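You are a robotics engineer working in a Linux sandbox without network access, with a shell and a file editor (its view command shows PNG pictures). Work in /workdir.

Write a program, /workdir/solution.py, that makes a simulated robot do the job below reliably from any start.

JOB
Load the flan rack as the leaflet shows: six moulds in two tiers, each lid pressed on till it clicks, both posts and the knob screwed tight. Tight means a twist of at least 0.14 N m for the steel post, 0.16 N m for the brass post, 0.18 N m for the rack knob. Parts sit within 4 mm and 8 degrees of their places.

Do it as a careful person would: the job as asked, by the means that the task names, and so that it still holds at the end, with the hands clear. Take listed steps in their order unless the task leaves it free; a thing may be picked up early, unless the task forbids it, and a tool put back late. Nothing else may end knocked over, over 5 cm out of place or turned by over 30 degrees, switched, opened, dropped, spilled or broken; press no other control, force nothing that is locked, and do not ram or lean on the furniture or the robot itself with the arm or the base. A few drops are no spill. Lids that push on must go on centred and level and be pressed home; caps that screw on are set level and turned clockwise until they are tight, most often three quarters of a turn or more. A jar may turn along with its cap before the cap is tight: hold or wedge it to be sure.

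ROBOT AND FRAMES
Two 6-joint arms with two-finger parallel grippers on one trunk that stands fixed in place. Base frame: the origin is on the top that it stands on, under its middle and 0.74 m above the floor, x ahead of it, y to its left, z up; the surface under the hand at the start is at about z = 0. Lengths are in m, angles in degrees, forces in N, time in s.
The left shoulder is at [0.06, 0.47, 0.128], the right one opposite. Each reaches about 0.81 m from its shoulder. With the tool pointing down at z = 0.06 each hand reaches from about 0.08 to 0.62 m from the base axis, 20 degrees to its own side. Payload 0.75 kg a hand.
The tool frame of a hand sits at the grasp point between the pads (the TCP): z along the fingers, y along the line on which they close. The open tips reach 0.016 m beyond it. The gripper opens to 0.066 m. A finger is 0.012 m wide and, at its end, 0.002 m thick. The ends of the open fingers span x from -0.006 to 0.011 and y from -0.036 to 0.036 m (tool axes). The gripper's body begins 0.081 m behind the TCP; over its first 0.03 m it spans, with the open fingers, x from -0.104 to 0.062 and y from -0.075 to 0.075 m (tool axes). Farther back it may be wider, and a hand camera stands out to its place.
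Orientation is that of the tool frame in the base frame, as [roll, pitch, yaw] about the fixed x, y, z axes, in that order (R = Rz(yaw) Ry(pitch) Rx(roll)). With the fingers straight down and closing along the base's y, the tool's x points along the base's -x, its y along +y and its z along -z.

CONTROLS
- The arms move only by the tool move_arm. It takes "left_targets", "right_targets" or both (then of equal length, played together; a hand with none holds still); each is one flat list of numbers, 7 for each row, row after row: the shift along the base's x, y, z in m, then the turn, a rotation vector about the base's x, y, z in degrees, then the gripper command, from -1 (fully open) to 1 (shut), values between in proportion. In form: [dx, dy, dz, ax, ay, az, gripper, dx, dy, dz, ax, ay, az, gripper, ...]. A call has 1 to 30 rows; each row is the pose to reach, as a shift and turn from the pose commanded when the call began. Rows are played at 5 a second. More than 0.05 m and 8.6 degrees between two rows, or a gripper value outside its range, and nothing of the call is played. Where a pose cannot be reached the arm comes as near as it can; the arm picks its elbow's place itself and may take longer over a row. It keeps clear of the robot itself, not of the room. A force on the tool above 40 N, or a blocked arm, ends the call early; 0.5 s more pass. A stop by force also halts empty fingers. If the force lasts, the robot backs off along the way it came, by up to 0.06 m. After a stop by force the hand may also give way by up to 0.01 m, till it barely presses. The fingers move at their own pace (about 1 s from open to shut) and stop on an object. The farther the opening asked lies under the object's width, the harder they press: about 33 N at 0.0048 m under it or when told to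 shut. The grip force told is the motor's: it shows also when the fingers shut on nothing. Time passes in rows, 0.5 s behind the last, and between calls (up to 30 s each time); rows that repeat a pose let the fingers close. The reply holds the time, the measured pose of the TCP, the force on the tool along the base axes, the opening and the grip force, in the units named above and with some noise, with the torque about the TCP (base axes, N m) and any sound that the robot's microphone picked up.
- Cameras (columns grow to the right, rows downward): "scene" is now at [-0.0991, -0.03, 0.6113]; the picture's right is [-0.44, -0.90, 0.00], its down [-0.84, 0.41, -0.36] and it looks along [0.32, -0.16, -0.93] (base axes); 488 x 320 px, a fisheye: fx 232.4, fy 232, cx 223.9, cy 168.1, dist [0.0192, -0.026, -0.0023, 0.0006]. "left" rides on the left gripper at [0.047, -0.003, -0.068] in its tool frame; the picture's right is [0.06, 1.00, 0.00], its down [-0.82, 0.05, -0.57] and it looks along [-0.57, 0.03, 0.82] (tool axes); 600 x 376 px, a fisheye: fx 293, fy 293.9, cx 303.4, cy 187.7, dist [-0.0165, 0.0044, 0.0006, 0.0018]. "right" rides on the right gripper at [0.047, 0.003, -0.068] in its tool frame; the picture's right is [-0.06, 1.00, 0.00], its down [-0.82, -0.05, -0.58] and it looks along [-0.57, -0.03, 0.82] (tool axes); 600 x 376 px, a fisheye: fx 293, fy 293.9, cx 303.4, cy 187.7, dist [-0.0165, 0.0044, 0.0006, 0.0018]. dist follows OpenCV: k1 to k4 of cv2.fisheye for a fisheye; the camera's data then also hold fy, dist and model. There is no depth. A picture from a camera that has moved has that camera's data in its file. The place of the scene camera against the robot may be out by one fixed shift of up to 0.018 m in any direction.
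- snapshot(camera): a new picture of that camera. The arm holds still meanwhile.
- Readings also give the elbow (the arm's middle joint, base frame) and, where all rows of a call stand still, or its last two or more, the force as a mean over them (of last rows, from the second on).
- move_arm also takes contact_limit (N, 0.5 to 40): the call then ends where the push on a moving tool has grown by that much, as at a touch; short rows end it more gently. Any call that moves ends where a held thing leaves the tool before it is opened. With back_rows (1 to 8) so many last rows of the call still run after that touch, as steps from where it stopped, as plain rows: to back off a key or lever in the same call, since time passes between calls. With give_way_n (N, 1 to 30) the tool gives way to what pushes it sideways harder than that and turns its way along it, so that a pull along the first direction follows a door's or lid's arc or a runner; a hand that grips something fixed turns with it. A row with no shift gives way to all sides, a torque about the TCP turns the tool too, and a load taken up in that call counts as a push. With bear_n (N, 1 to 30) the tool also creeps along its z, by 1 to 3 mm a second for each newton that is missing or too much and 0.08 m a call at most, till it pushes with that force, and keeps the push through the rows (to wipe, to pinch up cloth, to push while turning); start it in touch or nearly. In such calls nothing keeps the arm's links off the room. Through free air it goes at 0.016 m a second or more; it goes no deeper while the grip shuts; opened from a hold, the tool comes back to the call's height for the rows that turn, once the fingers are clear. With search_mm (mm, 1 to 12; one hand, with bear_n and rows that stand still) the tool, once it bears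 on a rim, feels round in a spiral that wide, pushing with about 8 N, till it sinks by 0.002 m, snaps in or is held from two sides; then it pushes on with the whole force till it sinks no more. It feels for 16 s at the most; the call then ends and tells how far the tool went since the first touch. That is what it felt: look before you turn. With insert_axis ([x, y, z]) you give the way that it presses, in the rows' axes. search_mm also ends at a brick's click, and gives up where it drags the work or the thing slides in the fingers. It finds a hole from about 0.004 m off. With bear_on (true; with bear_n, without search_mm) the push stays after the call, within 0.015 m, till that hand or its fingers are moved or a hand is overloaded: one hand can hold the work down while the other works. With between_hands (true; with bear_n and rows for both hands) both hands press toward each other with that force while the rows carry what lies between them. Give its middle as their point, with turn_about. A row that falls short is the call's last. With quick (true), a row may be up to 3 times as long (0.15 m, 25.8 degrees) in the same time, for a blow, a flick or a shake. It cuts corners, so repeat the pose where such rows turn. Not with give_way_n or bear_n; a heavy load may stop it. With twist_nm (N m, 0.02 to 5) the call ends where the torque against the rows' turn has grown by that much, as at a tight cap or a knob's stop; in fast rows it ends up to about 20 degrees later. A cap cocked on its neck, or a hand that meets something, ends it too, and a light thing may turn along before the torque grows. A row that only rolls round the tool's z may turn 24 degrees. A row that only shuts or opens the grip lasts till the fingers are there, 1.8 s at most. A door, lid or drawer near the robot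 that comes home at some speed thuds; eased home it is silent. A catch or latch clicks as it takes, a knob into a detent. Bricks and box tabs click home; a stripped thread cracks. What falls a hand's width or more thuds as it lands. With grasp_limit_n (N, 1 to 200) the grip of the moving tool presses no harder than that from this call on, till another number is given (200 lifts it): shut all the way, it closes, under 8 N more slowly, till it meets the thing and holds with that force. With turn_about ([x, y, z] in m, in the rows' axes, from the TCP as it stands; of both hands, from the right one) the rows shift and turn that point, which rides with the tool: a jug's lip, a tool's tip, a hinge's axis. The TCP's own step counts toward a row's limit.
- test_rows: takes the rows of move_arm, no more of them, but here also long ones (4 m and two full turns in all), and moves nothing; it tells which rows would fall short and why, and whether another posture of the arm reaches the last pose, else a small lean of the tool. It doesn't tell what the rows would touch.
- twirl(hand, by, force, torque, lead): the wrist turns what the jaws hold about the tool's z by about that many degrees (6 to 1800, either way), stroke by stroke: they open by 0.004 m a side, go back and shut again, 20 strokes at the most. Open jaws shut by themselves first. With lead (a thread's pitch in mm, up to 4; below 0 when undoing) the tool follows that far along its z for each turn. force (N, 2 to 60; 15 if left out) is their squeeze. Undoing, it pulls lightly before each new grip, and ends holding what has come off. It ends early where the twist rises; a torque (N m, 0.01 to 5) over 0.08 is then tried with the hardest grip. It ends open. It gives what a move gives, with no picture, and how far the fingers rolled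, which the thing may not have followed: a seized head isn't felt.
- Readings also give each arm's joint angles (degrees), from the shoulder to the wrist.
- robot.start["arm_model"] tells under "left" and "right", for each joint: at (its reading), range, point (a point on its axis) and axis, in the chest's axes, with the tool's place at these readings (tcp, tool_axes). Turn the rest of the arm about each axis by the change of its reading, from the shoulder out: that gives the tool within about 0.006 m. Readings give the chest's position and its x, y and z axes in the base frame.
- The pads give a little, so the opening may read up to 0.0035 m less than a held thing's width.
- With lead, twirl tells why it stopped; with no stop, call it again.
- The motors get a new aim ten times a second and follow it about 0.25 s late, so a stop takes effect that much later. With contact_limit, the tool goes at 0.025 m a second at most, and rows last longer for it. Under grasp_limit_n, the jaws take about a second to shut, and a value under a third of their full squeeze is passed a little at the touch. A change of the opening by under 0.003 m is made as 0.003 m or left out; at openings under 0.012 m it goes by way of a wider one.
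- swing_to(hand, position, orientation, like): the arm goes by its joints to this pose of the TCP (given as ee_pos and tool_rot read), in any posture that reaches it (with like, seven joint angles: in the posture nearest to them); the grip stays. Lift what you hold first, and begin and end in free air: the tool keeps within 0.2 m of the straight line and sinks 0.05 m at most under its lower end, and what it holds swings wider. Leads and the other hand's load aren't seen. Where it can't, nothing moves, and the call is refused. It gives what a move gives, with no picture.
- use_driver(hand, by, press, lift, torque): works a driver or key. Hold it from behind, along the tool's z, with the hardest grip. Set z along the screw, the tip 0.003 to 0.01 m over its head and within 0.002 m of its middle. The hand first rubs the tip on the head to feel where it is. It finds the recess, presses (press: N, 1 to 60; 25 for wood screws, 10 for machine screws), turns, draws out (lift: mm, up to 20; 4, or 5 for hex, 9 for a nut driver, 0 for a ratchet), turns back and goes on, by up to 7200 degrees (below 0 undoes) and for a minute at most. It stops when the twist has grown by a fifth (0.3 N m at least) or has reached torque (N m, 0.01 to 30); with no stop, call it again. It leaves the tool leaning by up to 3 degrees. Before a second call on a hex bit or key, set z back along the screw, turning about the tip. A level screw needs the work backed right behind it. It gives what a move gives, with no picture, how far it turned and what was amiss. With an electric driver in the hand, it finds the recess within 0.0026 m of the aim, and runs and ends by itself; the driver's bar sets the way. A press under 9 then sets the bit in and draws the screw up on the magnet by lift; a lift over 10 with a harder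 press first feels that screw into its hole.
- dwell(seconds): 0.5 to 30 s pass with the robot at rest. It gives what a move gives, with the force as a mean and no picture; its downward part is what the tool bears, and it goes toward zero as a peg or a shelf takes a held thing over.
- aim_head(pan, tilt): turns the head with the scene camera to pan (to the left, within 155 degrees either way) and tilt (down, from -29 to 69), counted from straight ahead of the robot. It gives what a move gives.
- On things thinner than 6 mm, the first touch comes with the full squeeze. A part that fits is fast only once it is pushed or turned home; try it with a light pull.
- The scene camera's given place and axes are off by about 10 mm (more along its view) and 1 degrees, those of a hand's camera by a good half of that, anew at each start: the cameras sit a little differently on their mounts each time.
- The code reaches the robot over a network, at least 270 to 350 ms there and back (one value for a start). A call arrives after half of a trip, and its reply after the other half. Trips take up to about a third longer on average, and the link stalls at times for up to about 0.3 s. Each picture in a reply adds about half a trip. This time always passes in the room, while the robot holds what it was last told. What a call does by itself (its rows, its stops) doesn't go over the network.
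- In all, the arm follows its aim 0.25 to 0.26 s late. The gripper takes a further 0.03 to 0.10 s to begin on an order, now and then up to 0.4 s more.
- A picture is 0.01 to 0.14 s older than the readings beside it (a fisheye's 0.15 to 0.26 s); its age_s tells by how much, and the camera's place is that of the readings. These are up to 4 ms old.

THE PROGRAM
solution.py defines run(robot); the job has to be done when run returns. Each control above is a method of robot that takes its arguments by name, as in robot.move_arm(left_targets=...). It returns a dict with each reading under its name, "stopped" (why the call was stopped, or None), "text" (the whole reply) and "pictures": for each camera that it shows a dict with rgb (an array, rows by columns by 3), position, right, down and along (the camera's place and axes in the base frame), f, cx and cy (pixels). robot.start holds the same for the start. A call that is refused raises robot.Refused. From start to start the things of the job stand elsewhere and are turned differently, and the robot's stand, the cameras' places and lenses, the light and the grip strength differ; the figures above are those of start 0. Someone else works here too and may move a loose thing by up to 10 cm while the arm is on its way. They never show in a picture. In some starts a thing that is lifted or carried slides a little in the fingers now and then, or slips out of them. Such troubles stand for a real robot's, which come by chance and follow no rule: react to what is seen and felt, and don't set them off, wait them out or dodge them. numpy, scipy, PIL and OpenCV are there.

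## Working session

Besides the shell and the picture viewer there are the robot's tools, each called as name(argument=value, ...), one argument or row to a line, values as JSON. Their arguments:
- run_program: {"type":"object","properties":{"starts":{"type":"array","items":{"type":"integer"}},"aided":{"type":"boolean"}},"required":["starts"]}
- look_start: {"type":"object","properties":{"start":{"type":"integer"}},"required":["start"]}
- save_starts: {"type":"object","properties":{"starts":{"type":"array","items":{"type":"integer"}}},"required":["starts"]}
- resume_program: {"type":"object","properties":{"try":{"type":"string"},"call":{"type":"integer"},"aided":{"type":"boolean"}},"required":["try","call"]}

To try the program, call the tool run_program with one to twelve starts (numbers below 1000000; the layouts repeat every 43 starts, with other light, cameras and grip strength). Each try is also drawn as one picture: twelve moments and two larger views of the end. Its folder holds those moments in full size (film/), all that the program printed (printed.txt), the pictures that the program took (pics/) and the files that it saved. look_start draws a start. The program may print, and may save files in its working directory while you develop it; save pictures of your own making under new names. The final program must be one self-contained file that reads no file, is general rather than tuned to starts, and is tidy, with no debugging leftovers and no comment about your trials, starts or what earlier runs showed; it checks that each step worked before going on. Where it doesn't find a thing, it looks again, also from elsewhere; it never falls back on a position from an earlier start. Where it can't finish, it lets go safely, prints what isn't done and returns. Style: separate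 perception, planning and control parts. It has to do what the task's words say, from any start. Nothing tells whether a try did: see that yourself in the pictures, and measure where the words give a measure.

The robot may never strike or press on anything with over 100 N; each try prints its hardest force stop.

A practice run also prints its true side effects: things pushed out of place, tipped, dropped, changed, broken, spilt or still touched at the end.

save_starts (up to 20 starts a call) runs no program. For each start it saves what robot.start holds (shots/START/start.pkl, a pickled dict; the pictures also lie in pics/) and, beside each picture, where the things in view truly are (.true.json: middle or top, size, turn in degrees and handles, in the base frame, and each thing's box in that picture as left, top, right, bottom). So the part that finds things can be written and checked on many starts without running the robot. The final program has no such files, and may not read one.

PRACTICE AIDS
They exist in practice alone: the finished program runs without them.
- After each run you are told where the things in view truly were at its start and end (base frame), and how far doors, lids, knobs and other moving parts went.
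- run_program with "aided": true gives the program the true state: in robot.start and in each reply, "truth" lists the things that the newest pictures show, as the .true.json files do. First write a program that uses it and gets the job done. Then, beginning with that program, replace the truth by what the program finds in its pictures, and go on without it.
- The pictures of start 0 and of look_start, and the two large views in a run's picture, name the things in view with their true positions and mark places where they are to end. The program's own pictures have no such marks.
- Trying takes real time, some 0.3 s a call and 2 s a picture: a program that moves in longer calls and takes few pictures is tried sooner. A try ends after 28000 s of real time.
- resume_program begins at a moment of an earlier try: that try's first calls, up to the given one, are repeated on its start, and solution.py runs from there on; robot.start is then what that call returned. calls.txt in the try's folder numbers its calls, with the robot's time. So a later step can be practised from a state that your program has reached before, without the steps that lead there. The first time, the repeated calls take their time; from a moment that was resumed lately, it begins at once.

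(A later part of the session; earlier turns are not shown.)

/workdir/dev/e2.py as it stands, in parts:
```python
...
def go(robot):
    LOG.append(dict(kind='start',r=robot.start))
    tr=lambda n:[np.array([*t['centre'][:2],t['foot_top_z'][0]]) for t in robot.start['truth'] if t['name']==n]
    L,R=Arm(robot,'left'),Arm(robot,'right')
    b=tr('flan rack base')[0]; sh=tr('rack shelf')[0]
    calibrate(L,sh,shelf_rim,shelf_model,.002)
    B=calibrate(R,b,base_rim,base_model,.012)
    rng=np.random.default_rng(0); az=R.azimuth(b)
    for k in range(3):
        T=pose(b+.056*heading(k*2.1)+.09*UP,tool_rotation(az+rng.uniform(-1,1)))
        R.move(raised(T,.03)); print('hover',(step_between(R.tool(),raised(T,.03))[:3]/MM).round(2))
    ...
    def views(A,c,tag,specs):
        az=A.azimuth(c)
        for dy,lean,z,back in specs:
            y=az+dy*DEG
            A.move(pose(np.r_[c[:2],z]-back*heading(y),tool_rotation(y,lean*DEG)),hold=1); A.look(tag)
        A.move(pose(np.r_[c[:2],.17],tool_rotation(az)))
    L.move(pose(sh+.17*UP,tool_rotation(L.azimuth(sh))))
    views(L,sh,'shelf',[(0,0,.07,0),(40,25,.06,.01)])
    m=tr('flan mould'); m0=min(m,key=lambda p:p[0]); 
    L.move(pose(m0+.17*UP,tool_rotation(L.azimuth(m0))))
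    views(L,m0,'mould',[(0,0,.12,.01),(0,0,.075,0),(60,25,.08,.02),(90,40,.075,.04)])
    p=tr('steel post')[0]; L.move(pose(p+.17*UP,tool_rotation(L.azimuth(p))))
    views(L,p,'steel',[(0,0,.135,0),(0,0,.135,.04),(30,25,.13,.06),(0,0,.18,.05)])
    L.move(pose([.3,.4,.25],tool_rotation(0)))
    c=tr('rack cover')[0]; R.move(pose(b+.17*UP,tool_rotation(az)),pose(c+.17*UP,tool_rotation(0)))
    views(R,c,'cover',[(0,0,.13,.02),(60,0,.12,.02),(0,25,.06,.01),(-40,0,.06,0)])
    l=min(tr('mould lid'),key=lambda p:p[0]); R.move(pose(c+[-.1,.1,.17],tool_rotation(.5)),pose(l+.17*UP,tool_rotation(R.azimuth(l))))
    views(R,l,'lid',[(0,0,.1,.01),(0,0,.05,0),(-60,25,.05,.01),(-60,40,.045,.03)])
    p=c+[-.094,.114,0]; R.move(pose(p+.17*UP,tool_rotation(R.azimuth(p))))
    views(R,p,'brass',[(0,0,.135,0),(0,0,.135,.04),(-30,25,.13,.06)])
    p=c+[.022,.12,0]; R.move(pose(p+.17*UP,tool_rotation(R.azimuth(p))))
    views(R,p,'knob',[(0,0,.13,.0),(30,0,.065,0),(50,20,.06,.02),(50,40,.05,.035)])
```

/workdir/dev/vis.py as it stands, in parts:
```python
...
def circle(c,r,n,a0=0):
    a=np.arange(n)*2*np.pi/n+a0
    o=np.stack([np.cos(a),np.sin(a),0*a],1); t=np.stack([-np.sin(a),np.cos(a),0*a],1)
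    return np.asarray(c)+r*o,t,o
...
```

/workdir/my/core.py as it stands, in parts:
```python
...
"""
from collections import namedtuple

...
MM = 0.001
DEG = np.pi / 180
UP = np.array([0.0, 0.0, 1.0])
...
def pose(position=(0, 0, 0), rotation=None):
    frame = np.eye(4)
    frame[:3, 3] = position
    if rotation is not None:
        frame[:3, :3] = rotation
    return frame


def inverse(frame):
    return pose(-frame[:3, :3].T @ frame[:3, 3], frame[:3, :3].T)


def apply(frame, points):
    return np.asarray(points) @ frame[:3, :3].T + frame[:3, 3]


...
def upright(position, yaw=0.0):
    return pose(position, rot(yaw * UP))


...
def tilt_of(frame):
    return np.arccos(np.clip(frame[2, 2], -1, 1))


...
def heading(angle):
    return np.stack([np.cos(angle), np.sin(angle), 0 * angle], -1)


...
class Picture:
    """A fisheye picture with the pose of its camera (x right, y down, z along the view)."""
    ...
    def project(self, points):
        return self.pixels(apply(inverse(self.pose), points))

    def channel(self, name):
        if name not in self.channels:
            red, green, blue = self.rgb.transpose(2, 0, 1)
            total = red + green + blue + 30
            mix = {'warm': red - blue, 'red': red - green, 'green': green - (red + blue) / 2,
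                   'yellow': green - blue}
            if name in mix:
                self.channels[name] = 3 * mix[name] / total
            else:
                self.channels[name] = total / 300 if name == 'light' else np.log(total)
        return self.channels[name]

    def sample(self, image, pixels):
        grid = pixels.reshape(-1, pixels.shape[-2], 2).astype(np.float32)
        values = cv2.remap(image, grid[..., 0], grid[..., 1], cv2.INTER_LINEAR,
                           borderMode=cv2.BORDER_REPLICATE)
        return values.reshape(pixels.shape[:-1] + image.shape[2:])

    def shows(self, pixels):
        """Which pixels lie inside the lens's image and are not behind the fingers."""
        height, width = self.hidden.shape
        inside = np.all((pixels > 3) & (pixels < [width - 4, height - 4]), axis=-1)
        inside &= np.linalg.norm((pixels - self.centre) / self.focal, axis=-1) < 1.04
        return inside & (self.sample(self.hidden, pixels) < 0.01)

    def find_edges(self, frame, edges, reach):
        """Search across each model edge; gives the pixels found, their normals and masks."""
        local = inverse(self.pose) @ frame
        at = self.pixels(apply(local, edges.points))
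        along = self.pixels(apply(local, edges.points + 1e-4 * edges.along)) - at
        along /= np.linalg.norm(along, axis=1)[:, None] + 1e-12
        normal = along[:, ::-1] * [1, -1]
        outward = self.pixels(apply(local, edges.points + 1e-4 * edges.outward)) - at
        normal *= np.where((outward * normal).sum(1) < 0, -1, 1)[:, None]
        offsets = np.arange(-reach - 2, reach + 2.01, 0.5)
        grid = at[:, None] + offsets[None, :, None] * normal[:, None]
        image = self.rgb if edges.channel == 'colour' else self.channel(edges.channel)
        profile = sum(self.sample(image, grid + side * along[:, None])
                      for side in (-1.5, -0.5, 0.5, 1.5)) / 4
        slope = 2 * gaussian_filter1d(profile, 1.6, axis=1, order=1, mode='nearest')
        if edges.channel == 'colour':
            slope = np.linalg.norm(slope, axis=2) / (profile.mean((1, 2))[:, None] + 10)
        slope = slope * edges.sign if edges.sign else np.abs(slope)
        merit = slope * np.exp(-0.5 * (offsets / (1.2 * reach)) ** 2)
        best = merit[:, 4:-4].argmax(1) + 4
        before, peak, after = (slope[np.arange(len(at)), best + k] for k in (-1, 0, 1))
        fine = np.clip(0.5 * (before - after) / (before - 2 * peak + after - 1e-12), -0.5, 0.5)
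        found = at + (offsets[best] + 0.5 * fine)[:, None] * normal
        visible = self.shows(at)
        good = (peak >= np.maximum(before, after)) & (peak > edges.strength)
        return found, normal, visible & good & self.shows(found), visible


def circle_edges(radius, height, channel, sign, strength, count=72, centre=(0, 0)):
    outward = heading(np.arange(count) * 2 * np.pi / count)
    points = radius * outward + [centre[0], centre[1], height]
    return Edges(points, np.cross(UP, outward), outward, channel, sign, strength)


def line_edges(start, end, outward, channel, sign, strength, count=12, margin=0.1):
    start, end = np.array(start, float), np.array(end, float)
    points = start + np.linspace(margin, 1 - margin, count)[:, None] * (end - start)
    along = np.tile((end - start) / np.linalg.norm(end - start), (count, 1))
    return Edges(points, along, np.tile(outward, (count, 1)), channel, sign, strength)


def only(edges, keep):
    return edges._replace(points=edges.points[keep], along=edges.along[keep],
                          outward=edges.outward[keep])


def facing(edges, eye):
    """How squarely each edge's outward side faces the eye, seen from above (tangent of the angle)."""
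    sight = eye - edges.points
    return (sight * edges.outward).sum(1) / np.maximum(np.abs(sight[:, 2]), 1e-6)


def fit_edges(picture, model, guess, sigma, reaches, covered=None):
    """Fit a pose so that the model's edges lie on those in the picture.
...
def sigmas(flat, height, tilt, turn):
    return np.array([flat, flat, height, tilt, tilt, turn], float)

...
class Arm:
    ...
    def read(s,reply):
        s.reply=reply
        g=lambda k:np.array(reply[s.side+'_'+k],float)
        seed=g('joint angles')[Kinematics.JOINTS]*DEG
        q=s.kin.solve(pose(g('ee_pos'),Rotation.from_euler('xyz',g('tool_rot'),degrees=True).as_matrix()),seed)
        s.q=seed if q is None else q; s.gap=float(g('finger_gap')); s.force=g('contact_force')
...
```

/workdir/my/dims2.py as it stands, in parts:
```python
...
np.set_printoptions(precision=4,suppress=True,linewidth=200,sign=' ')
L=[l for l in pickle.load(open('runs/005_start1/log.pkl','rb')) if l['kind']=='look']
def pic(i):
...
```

```bash
cd /workdir && python - <<'EOF'
import re
s=open('src/b_picture.py').read()
s=s.replace('''    def channel(self, name):
''','''    def channel(self, name):
        if name == 'colour':
            return self.rgb
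''')
s=s.replace('''        image = self.rgb if edges.channel == 'colour' else self.channel(edges.channel)
''','''        image = self.channel(edges.channel)
''')
open('src/b_picture.py','w').write(s)
EOF
cat > src/c_parts.py <<'EOF'


# ======================================================================================
# Perception: the parts (each in its own frame, with the origin in the middle of its foot)
# ======================================================================================
PLATE_RADIUS = 90 * MM
RING_CIRCLE = 56 * MM
BASE_TOP = 12 * MM
SHEET = 2 * MM
HUB_TOP = 14 * MM
STEEL_BODY, BRASS_BODY, STUD = 68 * MM, 56 * MM, 24 * MM
MOULD_TOP = 42 * MM
LID_SEAT = 38 * MM
TRAY_FLOOR = 6 * MM

Kind = namedtuple('Kind', 'name solids edges width tips squeeze')


def arc(radius, height, eye, low=-np.inf, high=np.inf, channel='colour', sign=1, strength=0.03,
        count=48, centre=(0, 0)):
    """That part of a circle whose outside faces the eye by between low and high."""
    edges = circle_edges(radius, height, channel, sign, strength, count, centre)
    faces = facing(edges, eye)
    return only(edges, (faces > low) & (faces < high))


def flanks(radius, low, high, eye, count=12):
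    """The two outlines of an upright cylinder."""
    spread = np.arccos(min(radius / np.hypot(eye[0], eye[1]), 1.0))
    sides = heading(np.arctan2(eye[1], eye[0]) + np.array([spread, -spread]))
    return [line_edges(radius * side + low * UP, radius * side + high * UP, side, 'colour', 1, 0.025,
                       count) for side in sides]


def ring_centres(top):
    return RING_CIRCLE * heading(np.arange(3) * 120 * DEG) + top * UP


def ring_edges(top, eye):
    walls = ((23.1, 0, -np.inf, -0.1, -1), (24.5, 6.8, -np.inf, -0.1, 1),
             (26, 0, 0.3, np.inf, 1), (26, 6.8, 0.3, np.inf, -1))
    return [arc(radius * MM, top + height * MM, eye, low, high, 'shade', sign, 0.03, 40, centre)
            for centre in ring_centres(top) for radius, height, low, high, sign in walls]


def hub_edges(eye):
    return [arc(11 * MM, HUB_TOP, eye, strength=0.02, count=36),
            arc(3.5 * MM, HUB_TOP, eye, count=24)]


def hole_edges(centres, eye):
    return [arc(3 * MM, SHEET, eye, low=0, count=12, centre=centre) for centre in centres]


def base_edges(eye):
    return [arc(PLATE_RADIUS, BASE_TOP, eye, channel='warm', strength=0.02, count=120)
            ] + ring_edges(BASE_TOP, eye)


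def shelf_edges(eye):
    return [arc(PLATE_RADIUS, SHEET, eye, count=120)] + ring_edges(SHEET, eye) + hub_edges(eye)


def cover_edges(eye):
    return [arc(PLATE_RADIUS, SHEET, eye, channel='warm', strength=0.04, count=120)] + hub_edges(eye)


def mould_edges(eye):
    return [arc(27 * MM, MOULD_TOP, eye, count=72), arc(25 * MM, 35 * MM, eye, high=-0.25, count=72),
            arc(21.8 * MM, 0, eye, low=0.3)]


def lid_edges(eye):
    return [arc(30 * MM, 7 * MM, eye, high=0, channel='red', sign=-1, count=72),
            arc(30 * MM, 0, eye, low=0.1, channel='red', sign=-1, count=72),
            arc(8.7 * MM, 21 * MM, eye, channel='shade', sign=0, strength=0.02, count=30)]


def post_edges(body, eye):
    shoulder = arc(9.5 * MM, body, eye, count=40)
    stud = [(np.eye(4), 3 * MM, body, body + STUD)]
    return ([only(shoulder, ~behind(eye, shoulder.points, stud)), arc(9.5 * MM, 0, eye, low=0.15, count=30),
             arc(3 * MM, body + STUD - MM, eye, high=-0.1, count=20)]
            + flanks(9.5 * MM, 0, body, eye, 20) + flanks(3 * MM, body, body + STUD, eye, 10))


def knob_edges(eye):
    return [arc(16 * MM, 27.5 * MM, eye, high=0, channel='shade', count=60),
            arc(16 * MM, 19.5 * MM, eye, low=0, channel='shade', count=60)]


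def kind(name, solids, edges, width=0, tips=0, squeeze=0):
    """solids: cylinders (radius, from, to); tips: how high the finger tips hold it; all in mm."""
    return Kind(name, tuple(tuple(size * MM for size in solid) for solid in solids), edges,
                width * MM, tips * MM, squeeze)


BASE = kind('base', [(90, 0, 12), (3, 12, 26)], base_edges)
SHELF = kind('shelf', [(90, 0, 2), (11, 2, 14)], shelf_edges, 22, 4, 30)
COVER = kind('cover', [(90, 0, 2), (11, 2, 14)], cover_edges, 22, 4, 30)
MOULD = kind('mould', [(24, 0, 20), (27, 20, 42)], mould_edges, 51, 22, 15)
LID = kind('lid', [(30, 0, 7), (8.7, 7, 21)], lid_edges, 16, 9, 25)
STEEL = kind('steel post', [(9.5, 0, 68), (3, 68, 92)], partial(post_edges, STEEL_BODY), 19, 46, 30)
BRASS = kind('brass post', [(9.5, 0, 56), (3, 56, 80)], partial(post_edges, BRASS_BODY), 19, 34, 30)
KNOB = kind('knob', [(11, 0, 19), (16, 19, 30)], knob_edges, 32, 14, 30)


class Thing:
    """A part and where it was last seen."""

    def __init__(self, of_kind, at):
        self.kind, self.pose = of_kind, at

    @property
    def position(self):
        return self.pose[:3, 3]

    @property
    def top(self):
        return self.pose[2, 3] + self.kind.solids[-1][2]

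    def solids(self):
        return [(self.pose,) + solid for solid in self.kind.solids]


def behind(eye, points, solids, margin=1.2 * MM):
    """Which points have one of the cylinders between them and the eye."""
    hidden = np.zeros(len(points), bool)
    for frame, radius, low, high in solids:
        start = apply(inverse(frame), eye)
        sight = apply(inverse(frame), points) - start
        crossings = (np.array([[low], [high]]) - start[2]) / np.where(sight[:, 2] == 0, 1e-9, sight[:, 2])
        enter, leave = np.clip(np.sort(crossings, axis=0), 0, 0.998)
        nearest = np.clip(-sight[:, :2] @ start[:2] / ((sight[:, :2] ** 2).sum(1) + 1e-12), enter, leave)
        miss = np.linalg.norm(start[:2] + nearest[:, None] * sight[:, :2], axis=1)
        hidden |= (leave > enter) & (miss < radius + margin)
    return hidden


# ======================================================================================
# Perception: the robot's own fingers
# ======================================================================================
TIP = np.array([3.5, 0, 16]) * MM


def finger_corners(gap, side, heights):
    """The four corners of a finger's cross-section, at these heights over its tip (tool frame)."""
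    front, back = -1.42 * MM - 0.36 * heights, 8.53 * MM + 0.192 * heights
    inner, outer = gap / 2 + 0.1 * heights, gap / 2 + 1.68 * MM + 0.46 * heights
    return np.array([np.c_[x, side * y, TIP[2] - heights]
                     for x, y in ((front, inner), (back, inner), (back, outer), (front, outer))])


def finger_edges(gap):
    edges = []
    for side in (1, -1):
        front, back, outer, _ = finger_corners(gap, side, np.array([0, 25, 40]) * MM)
        edges += [line_edges(back[0], front[0], [0, -side, 0], 'light', 1, 0.04, 10, 0.2),
                  line_edges(front[0], front[2], [0, -side, 0], 'light', 1, 0.04, 20, 0.06),
                  line_edges(outer[0], outer[1], [1, side, 0], 'light', 1, 0.04, 16, 0.06)]
    return edges


def hide_fingers(picture, tool, gap):
    mask = np.zeros(picture.hidden.shape, np.uint8)
    for side in (1, -1):
        outline = picture.project(apply(tool, finger_corners(gap, side, np.arange(0, 73, 8) * MM)))
        for k in range(outline.shape[1] - 1):
            hull = cv2.convexHull(outline[:, k:k + 2].reshape(-1, 2).round().astype(np.int32))
            cv2.fillConvexPoly(mask, hull, 1)
    picture.hidden = cv2.dilate(mask, np.ones((9, 9), np.uint8)).astype(np.float32)


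def locate_fingers(picture, tool, gap):
    edges = finger_edges(gap)
    points, outward = (np.vstack([e[field] for e in edges]) for field in (0, 2))
    steps = np.arange(-15, 15.1, 1.5) * MM
    shifts = np.stack(np.meshgrid(steps, steps, steps), -1).reshape(-1, 1, 3)
    outside, inside = (picture.sample(picture.channel('shade'),
                                      picture.project(apply(tool, points + shifts + side * outward)))
                       for side in (1.2 * MM, -1.2 * MM))
    best = shifts[np.clip(outside - inside, -1, 1).sum(1).argmax(), 0]
    return fit_edges(picture, lambda eye: edges, tool @ pose(best),
                     sigmas(10 * MM, 10 * MM, 0.7 * DEG, 0.7 * DEG), (6, 4, 2, 2))


# ======================================================================================
# Perception: locating a part whose place is roughly known
# ======================================================================================
def edge_contrast(picture, edges, frames):
    """For each of many trial frames, how much of an edge shows at each model point (0 to 1)."""
    local = inverse(picture.pose) @ frames
    turned = local[:, :3, :3].transpose(0, 2, 1)
    at = picture.pixels(edges.points @ turned + local[:, None, :3, 3])
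    middle = local[len(local) // 2]
    along, outward = (picture.pixels(apply(middle, edges.points + 1e-4 * way))
                      - picture.pixels(apply(middle, edges.points)) for way in (edges.along, edges.outward))
    normal = along[:, ::-1] * [1, -1] / (np.linalg.norm(along, axis=1)[:, None] + 1e-12)
    normal *= np.where((outward * normal).sum(1) < 0, -1.5, 1.5)[:, None]
    image = cv2.GaussianBlur(picture.channel(edges.channel), (0, 0), 0.9)
    outside, inside = picture.sample(image, at + normal), picture.sample(image, at - normal)
    slope = (outside - inside) / 3
    if edges.channel == 'colour':
        slope = np.linalg.norm(slope, axis=-1) / ((outside + inside).mean(-1) / 2 + 10)
    slope = slope * edges.sign if edges.sign else np.abs(slope)
    return np.tanh(np.maximum(slope, 0) / (2 * edges.strength)) * picture.shows(at)


def best_frame(picture, of_kind, frames, blockers=()):
    """That one of the trial frames in which the part's edges show best."""
    middle, eye = frames[len(frames) // 2], picture.pose[:3, 3]
    score = np.zeros(len(frames))
    for edges in of_kind.edges(apply(inverse(middle), eye)):
        if len(edges.points):
            edges = only(edges, ~behind(eye, apply(middle, edges.points), blockers))
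        if len(edges.points):
            score += edge_contrast(picture, edges, frames).sum(1)
    return frames[score.argmax()]


def shifted_frames(frame, *ranges):
    """The frame at every point of a grid of shifts along the base's axes."""
    shifts = np.stack(np.meshgrid(*ranges, indexing='ij'), -1).reshape(-1, 3)
    frames = np.tile(frame, (len(shifts), 1, 1))
    frames[:, :3, 3] += shifts
    return frames


def span(half, step):
    count = int(round(half / step))
    return np.arange(-count, count + 1) * step


def locate(picture, of_kind, guess, sigma, blockers=(), reaches=(4, 3, 2, 2)):
    eye = picture.pose[:3, 3]
    return fit_edges(picture, of_kind.edges, guess, sigma, reaches,
                     lambda points: behind(eye, points, blockers))


def ring_yaw(picture, frame, top):
    """The turn of a plate that puts its rings on the dark circles in the picture."""
    yaws = np.arange(120) * DEG
    centres = RING_CIRCLE * heading(yaws[:, None] + np.arange(3) * 120 * DEG) + (top + 3.4 * MM) * UP
    around = heading(np.arange(40) * 9 * DEG)
    pixels = [picture.project(apply(frame, centres[:, :, None] + radius * MM * around))
              for radius in (18, 24.2, 31)]
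    inside, wall, outside = (picture.sample(picture.channel('shade'), at) for at in pixels)
    seen = picture.shows(pixels[0]) & picture.shows(pixels[2])
    return yaws[(np.clip(np.minimum(inside, outside) - wall, -0.2, 0.2) * seen).sum((1, 2)).argmax()]
EOF
sed -i 's/^from collections import namedtuple/from collections import namedtuple\nfrom functools import partial/' src/a_geometry.py
cat > my/mk.sh <<'EOF'
cd /workdir; cat src/a_*.py src/b_*.py src/c_*.py > my/core.py
EOF
sh my/mk.sh
cat > my/draw.py <<'EOF'
from core import *
def overlay(p,items,half=70,zoom=4,label='',at=None):
    k,T=items[0]
    ctr=p.project(T[:3,3]+T[:3,2]*k.solids[-1][2]*.6).round().astype(int) if at is None else np.array(at)
    w=half
    rgb=p.rgb*(1-.35*(p.hidden>0)[...,None]*np.array([0,1,1],np.float32))
    im=cv2.resize(cv2.getRectSubPix(rgb[...,::-1].astype(np.float32).copy(),(2*w+1,2*w+1),tuple(map(float,ctr))),None,fx=zoom,fy=zoom,interpolation=cv2.INTER_CUBIC).clip(0,255)
    im=(255*(im/255)**.75).astype(np.uint8)
    for (k,T),col in zip(items,[(255,255,0),(255,0,255),(0,255,0),(0,255,255)]*5):
        for e in k.edges(apply(inverse(T),p.pose[:3,3])):
            if len(e.points):
                for u in (p.project(apply(T,e.points))-ctr+w+.5)*zoom-.5: cv2.circle(im,tuple(u.round().astype(int).tolist()),1,col,-1)
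    cv2.putText(im,label,(4,16),0,.5,(0,255,255),2)
    return im
def sheet(ims,cols,out='/workdir/my/a.png'):
    h=max(i.shape[0] for i in ims); w=max(i.shape[1] for i in ims)
    ims=[cv2.copyMakeBorder(i,0,h-i.shape[0],0,w-i.shape[1],0) for i in ims]
    while len(ims)%cols: ims.append(0*ims[0])
    cv2.imwrite(out,np.vstack([np.hstack(ims[i:i+cols]) for i in range(0,len(ims),cols)]))
EOF
cat > my/t1.py <<'EOF'
import sys,pickle,time; sys.path.insert(0,'my')
from draw import *
np.set_printoptions(precision=2,suppress=True,linewidth=200,sign=' ')
LL=pickle.load(open('runs/005_start1/log.pkl','rb'))
L=[l for l in LL if l['kind']=='look']
tr=lambda n:[np.array([*t['centre'][:2],t['foot_top_z'][0]]) for t in LL[0]['r']['truth'] if t['name']==n]
c=tr('rack cover')[0]
jobs=[(MOULD,[12,13,14,15],min(tr('flan mould'),key=lambda p:p[0])),(STEEL,[16,17,18,19],tr('steel post')[0]),(COVER,[20,21,22,23],c),(LID,[24,25,26,27],min(tr('mould lid'),key=lambda p:p[0])),(BRASS,[28,29,30],c+[-.094,.114,0]),(KNOB,[31,32,33,34],c+[.022,.12,0])]
ims=[]
for k,idx,at in jobs:
    for i in idx:
        t=time.time()
        p=Picture(L[i]['data']); p.pose=L[i]['pose']; hide_fingers(p,L[i]['tool'],L[i]['gap'])
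        g=best_frame(p,k,shifted_frames(upright(at),span(.02,.001),span(.02,.001),[0]))
        f=locate(p,k,g,sigmas(.003,.003,.5*DEG,1e-6))
        print(k.name,i,round(f.support,2),(f.pose[:3,3]-at)/MM,f.spread[:3]/MM,round(tilt_of(f.pose)/DEG,2),round(time.time()-t,2))
        ims.append(overlay(p,[(k,f.pose)],75,2.2,f'{i}'))
sheet(ims,6)
EOF
python my/t1.py
```

```text
mould 12 0.61 [-5.99  2.17 -1.4 ] [ 0.29  0.34  0.37] 0.14 0.06
mould 13 0.6 [-6.58  2.92 -0.29] [ 0.23  0.26  0.17] 0.23 0.05
mould 14 0.68 [-4.74  2.5  -2.27] [ 0.18  0.15  0.15] 1.02 0.05
mould 15 0.47 [-6.06  2.   -0.57] [ 0.27  0.2   0.16] 0.3 0.05
steel post 16 0.74 [-6.82 -0.14 -2.63] [ 0.19  0.25  0.68] 0.08 0.06
steel post 17 0.72 [-6.7   0.08 -1.72] [ 0.21  0.26  0.67] 0.28 0.06
steel post 18 0.7 [-6.74  0.56 -1.75] [ 0.35  0.17  0.49] 0.64 0.07
steel post 19 0.69 [-6.96 -0.08 -2.46] [ 0.29  0.35  1.11] 0.48 0.06
cover 20 0.86 [ 1.35  4.37 -1.55] [ 0.09  0.07  0.15] 0.16 0.06
cover 21 0.89 [ 1.16  4.55 -1.13] [ 0.08  0.08  0.14] 0.24 0.06
cover 22 0.88 [ 0.59  3.26 -0.58] [ 0.08  0.05  0.07] 0.28 0.07
cover 23 0.82 [ 0.59  3.71 -1.04] [ 0.06  0.05  0.08] 0.31 0.06
lid 24 0.75 [-1.87  2.45 -3.65] [ 0.1   0.23  0.47] 0.48 0.04
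lid 25 0.69 [-1.9   1.53 -2.16] [ 0.06  0.13  0.21] 0.72 0.04
lid 26 0.7 [-1.28  0.6  -3.69] [ 0.14  0.07  0.16] 0.81 0.04
lid 27 0.25 [-5.91 -1.84 -1.22] [ 1.43  0.38  0.61] 0.3 0.04
brass post 28 0.64 [ 0.76  4.17 -5.02] [ 0.25  0.17  0.9 ] 0.35 0.06
brass post 29 0.65 [ 0.68  4.75 -3.88] [ 0.31  0.25  0.78] 0.52 0.06
brass post 30 0.61 [-0.27  2.93 -2.71] [ 0.55  0.19  0.62] 0.48 0.06
knob 31 0.93 [-10.72   5.99  -0.5 ] [ 0.23  0.22  0.55] 0.05 0.03
knob 32 0.63 [-10.91   5.16  -1.3 ] [ 0.21  0.29  0.38] 0.06 0.03
knob 33 0.5 [-11.01   1.47   0.78] [ 0.24  0.49  0.38] 0.26 0.03
knob 34 0.5 [-10.92  -2.43  -0.68] [ 0.26  0.79  0.27] 0.46 0.03
```

View /workdir/my/a.png

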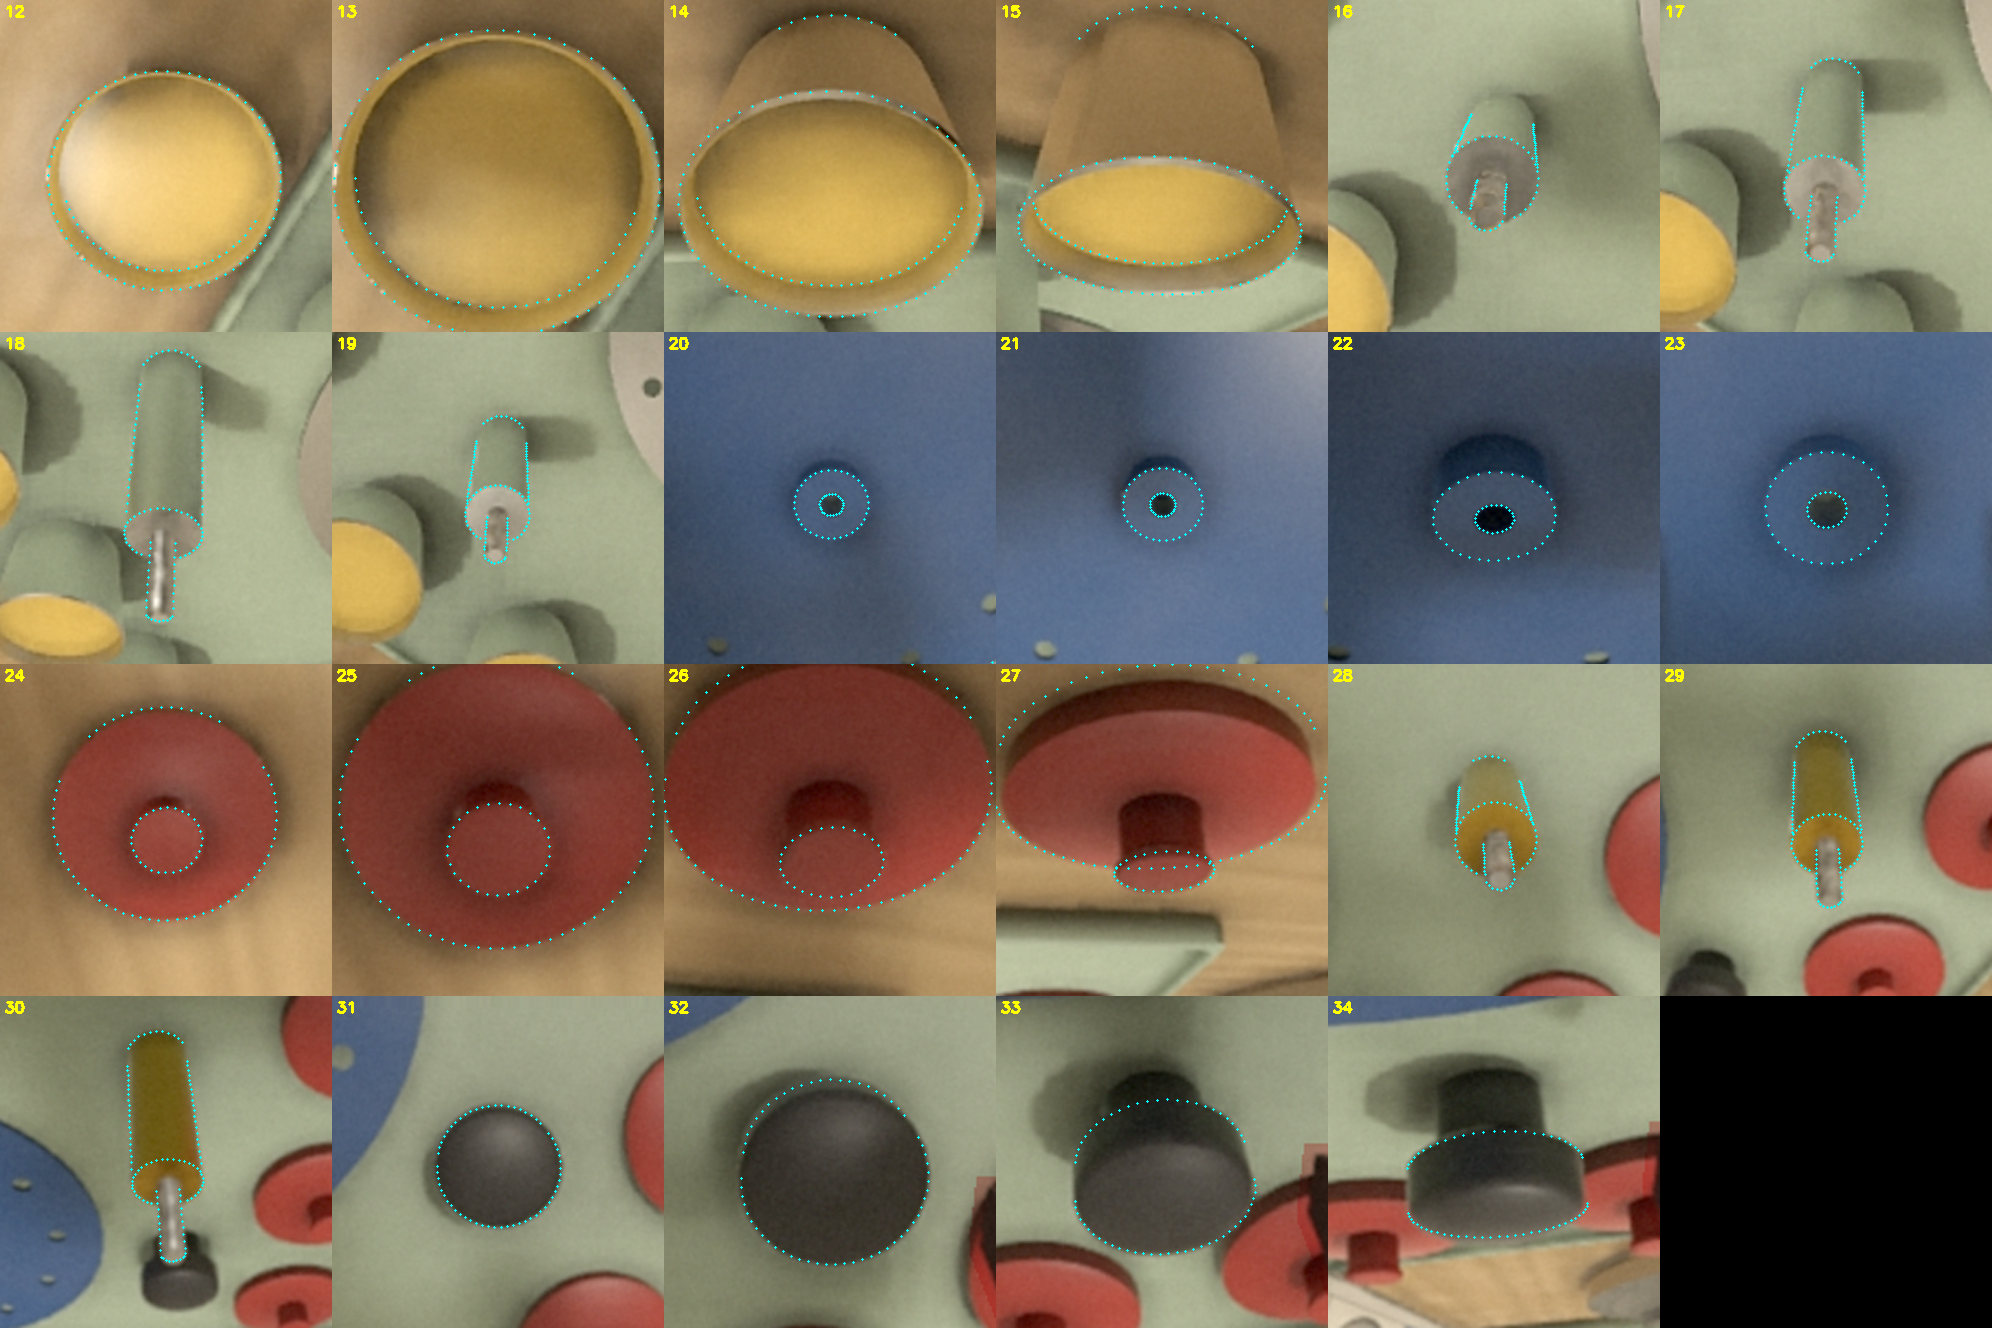

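```bash
cd /workdir && cat > my/t2.py <<'EOF'
import sys,pickle,time; sys.path.insert(0,'my')
from draw import *
np.set_printoptions(precision=2,suppress=True,linewidth=200,sign=' ')
LL=pickle.load(open('runs/005_start1/log.pkl','rb'))
L=[l for l in LL if l['kind']=='look']
tr=lambda n:[np.array([*t['centre'][:2],t['foot_top_z'][0]]) for t in LL[0]['r']['truth'] if t['name']==n]
c=tr('rack cover')[0]
def joint(idx,at,spec,zfix):
    P=[]
    for i in idx:
        p=Picture(L[i]['data']); p.pose=L[i]['pose']; hide_fingers(p,L[i]['tool'],L[i]['gap']); P.append(p)
    x0=np.r_[np.array([s[:2] for s in spec],float).ravel(),np.zeros(3*len(P))]; n=2*len(spec); x=x0.copy()
    def E(x,j,k):
        s=spec[k]; return upright(at+x[n+3*j:n+3*j+3]*MM),circle_edges(x[2*k]*MM,x[2*k+1]*MM,s[4],s[5],.02,72)
    for reach in (5,4,3,3,2,2,2):
        M=[]
        for j,p in enumerate(P):
            for k,s in enumerate(spec):
                fr,e=E(x,j,k); f=facing(e,p.pose[:3,3]-fr[:3,3])
                fo,no,good,vis=p.find_edges(fr,e,reach); M.append((j,k,fo,no,good&(f>s[2])&(f<s[3])))
        def res(x):
            o=[((P[j].project(apply(E(x,j,k)[0],E(x,j,k)[1].points))-fo)*no).sum(1)[g] for j,k,fo,no,g in M]
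            S=x[n:].reshape(-1,3)
            return np.concatenate(o+[((S-S.mean(0))/.4).ravel(),[S[:,2].mean()*10],(x[:n]-x0[:n])/30,[(x[2*zfix[0]+1]-zfix[1])*zfix[2]]])
        x=least_squares(res,x,loss='soft_l1',f_scale=.3).x
    print(x[:n].reshape(-1,2).round(1).tolist(),'shift',x[n:].reshape(-1,3).round(1).tolist())
    K=Kind('',((0,0,spec[0][1]*MM),),lambda eye:[arc(x[2*k]*MM,x[2*k+1]*MM,eye,s[2],s[3],count=72) for k,s in enumerate(spec)],0,0,0)
    return [overlay(p,[(K,E(x,j,0)[0])],85,2.8) for j,p in enumerate(P)]
I=np.inf
ims=joint([24,25,26,27],min(tr('mould lid'),key=lambda p:p[0])+[-.0015,.002,-.001],[(8.7,20,-I,I,'shade',0),(30,4,-I,0,'red',-1),(30,4,.3,I,'shade',-1),(30,-1,.2,I,'colour',1),(7.5,5,.5,I,'shade',1)],(0,20,0))
ims+=joint([31,32,33,34],c+[.022-.0108,.12+.0055,-.001],[(15.5,27.5,-I,0,'shade',1),(16,19,0,I,'colour',1),(10,0,.8,I,'shade',1)],(0,20,0))
ims+=joint([12,13,14,15],min(tr('flan mould'),key=lambda p:p[0])+[-.006,.0024,-.001],[(27,42,-I,I,'colour',1),(24.7,35,-I,-.25,'colour',1),(21.8,0,.3,I,'colour',1),(25.8,42,.1,I,'colour',1)],(0,42,0))
sheet(ims,4)
EOF
python my/t2.py
```

```text
[[8.6, 20.3], [29.8, 5.6], [29.6, 5.9], [29.8, -0.3], [7.9, 7.7]] shift [[-0.6, -0.2, 0.5], [-0.5, -0.9, 1.1], [-0.9, -1.7, -0.5], [0.2, -2.8, -1.1]]
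[[16.0, 28.2], [15.9, 18.6], [7.2, -2.4]] shift [[-0.1, 0.4, 0.1], [-0.4, -0.8, -0.3], [0.2, -2.5, -0.1], [-0.2, 0.4, 0.3]]
[[26.8, 42.1], [24.7, 35.8], [22.3, 0.8], [26.8, 42.1]] shift [[0.2, 0.0, -0.0], [-0.6, 0.5, 1.2], [1.7, 0.4, -1.7], [-0.7, -0.4, 0.5]]
```

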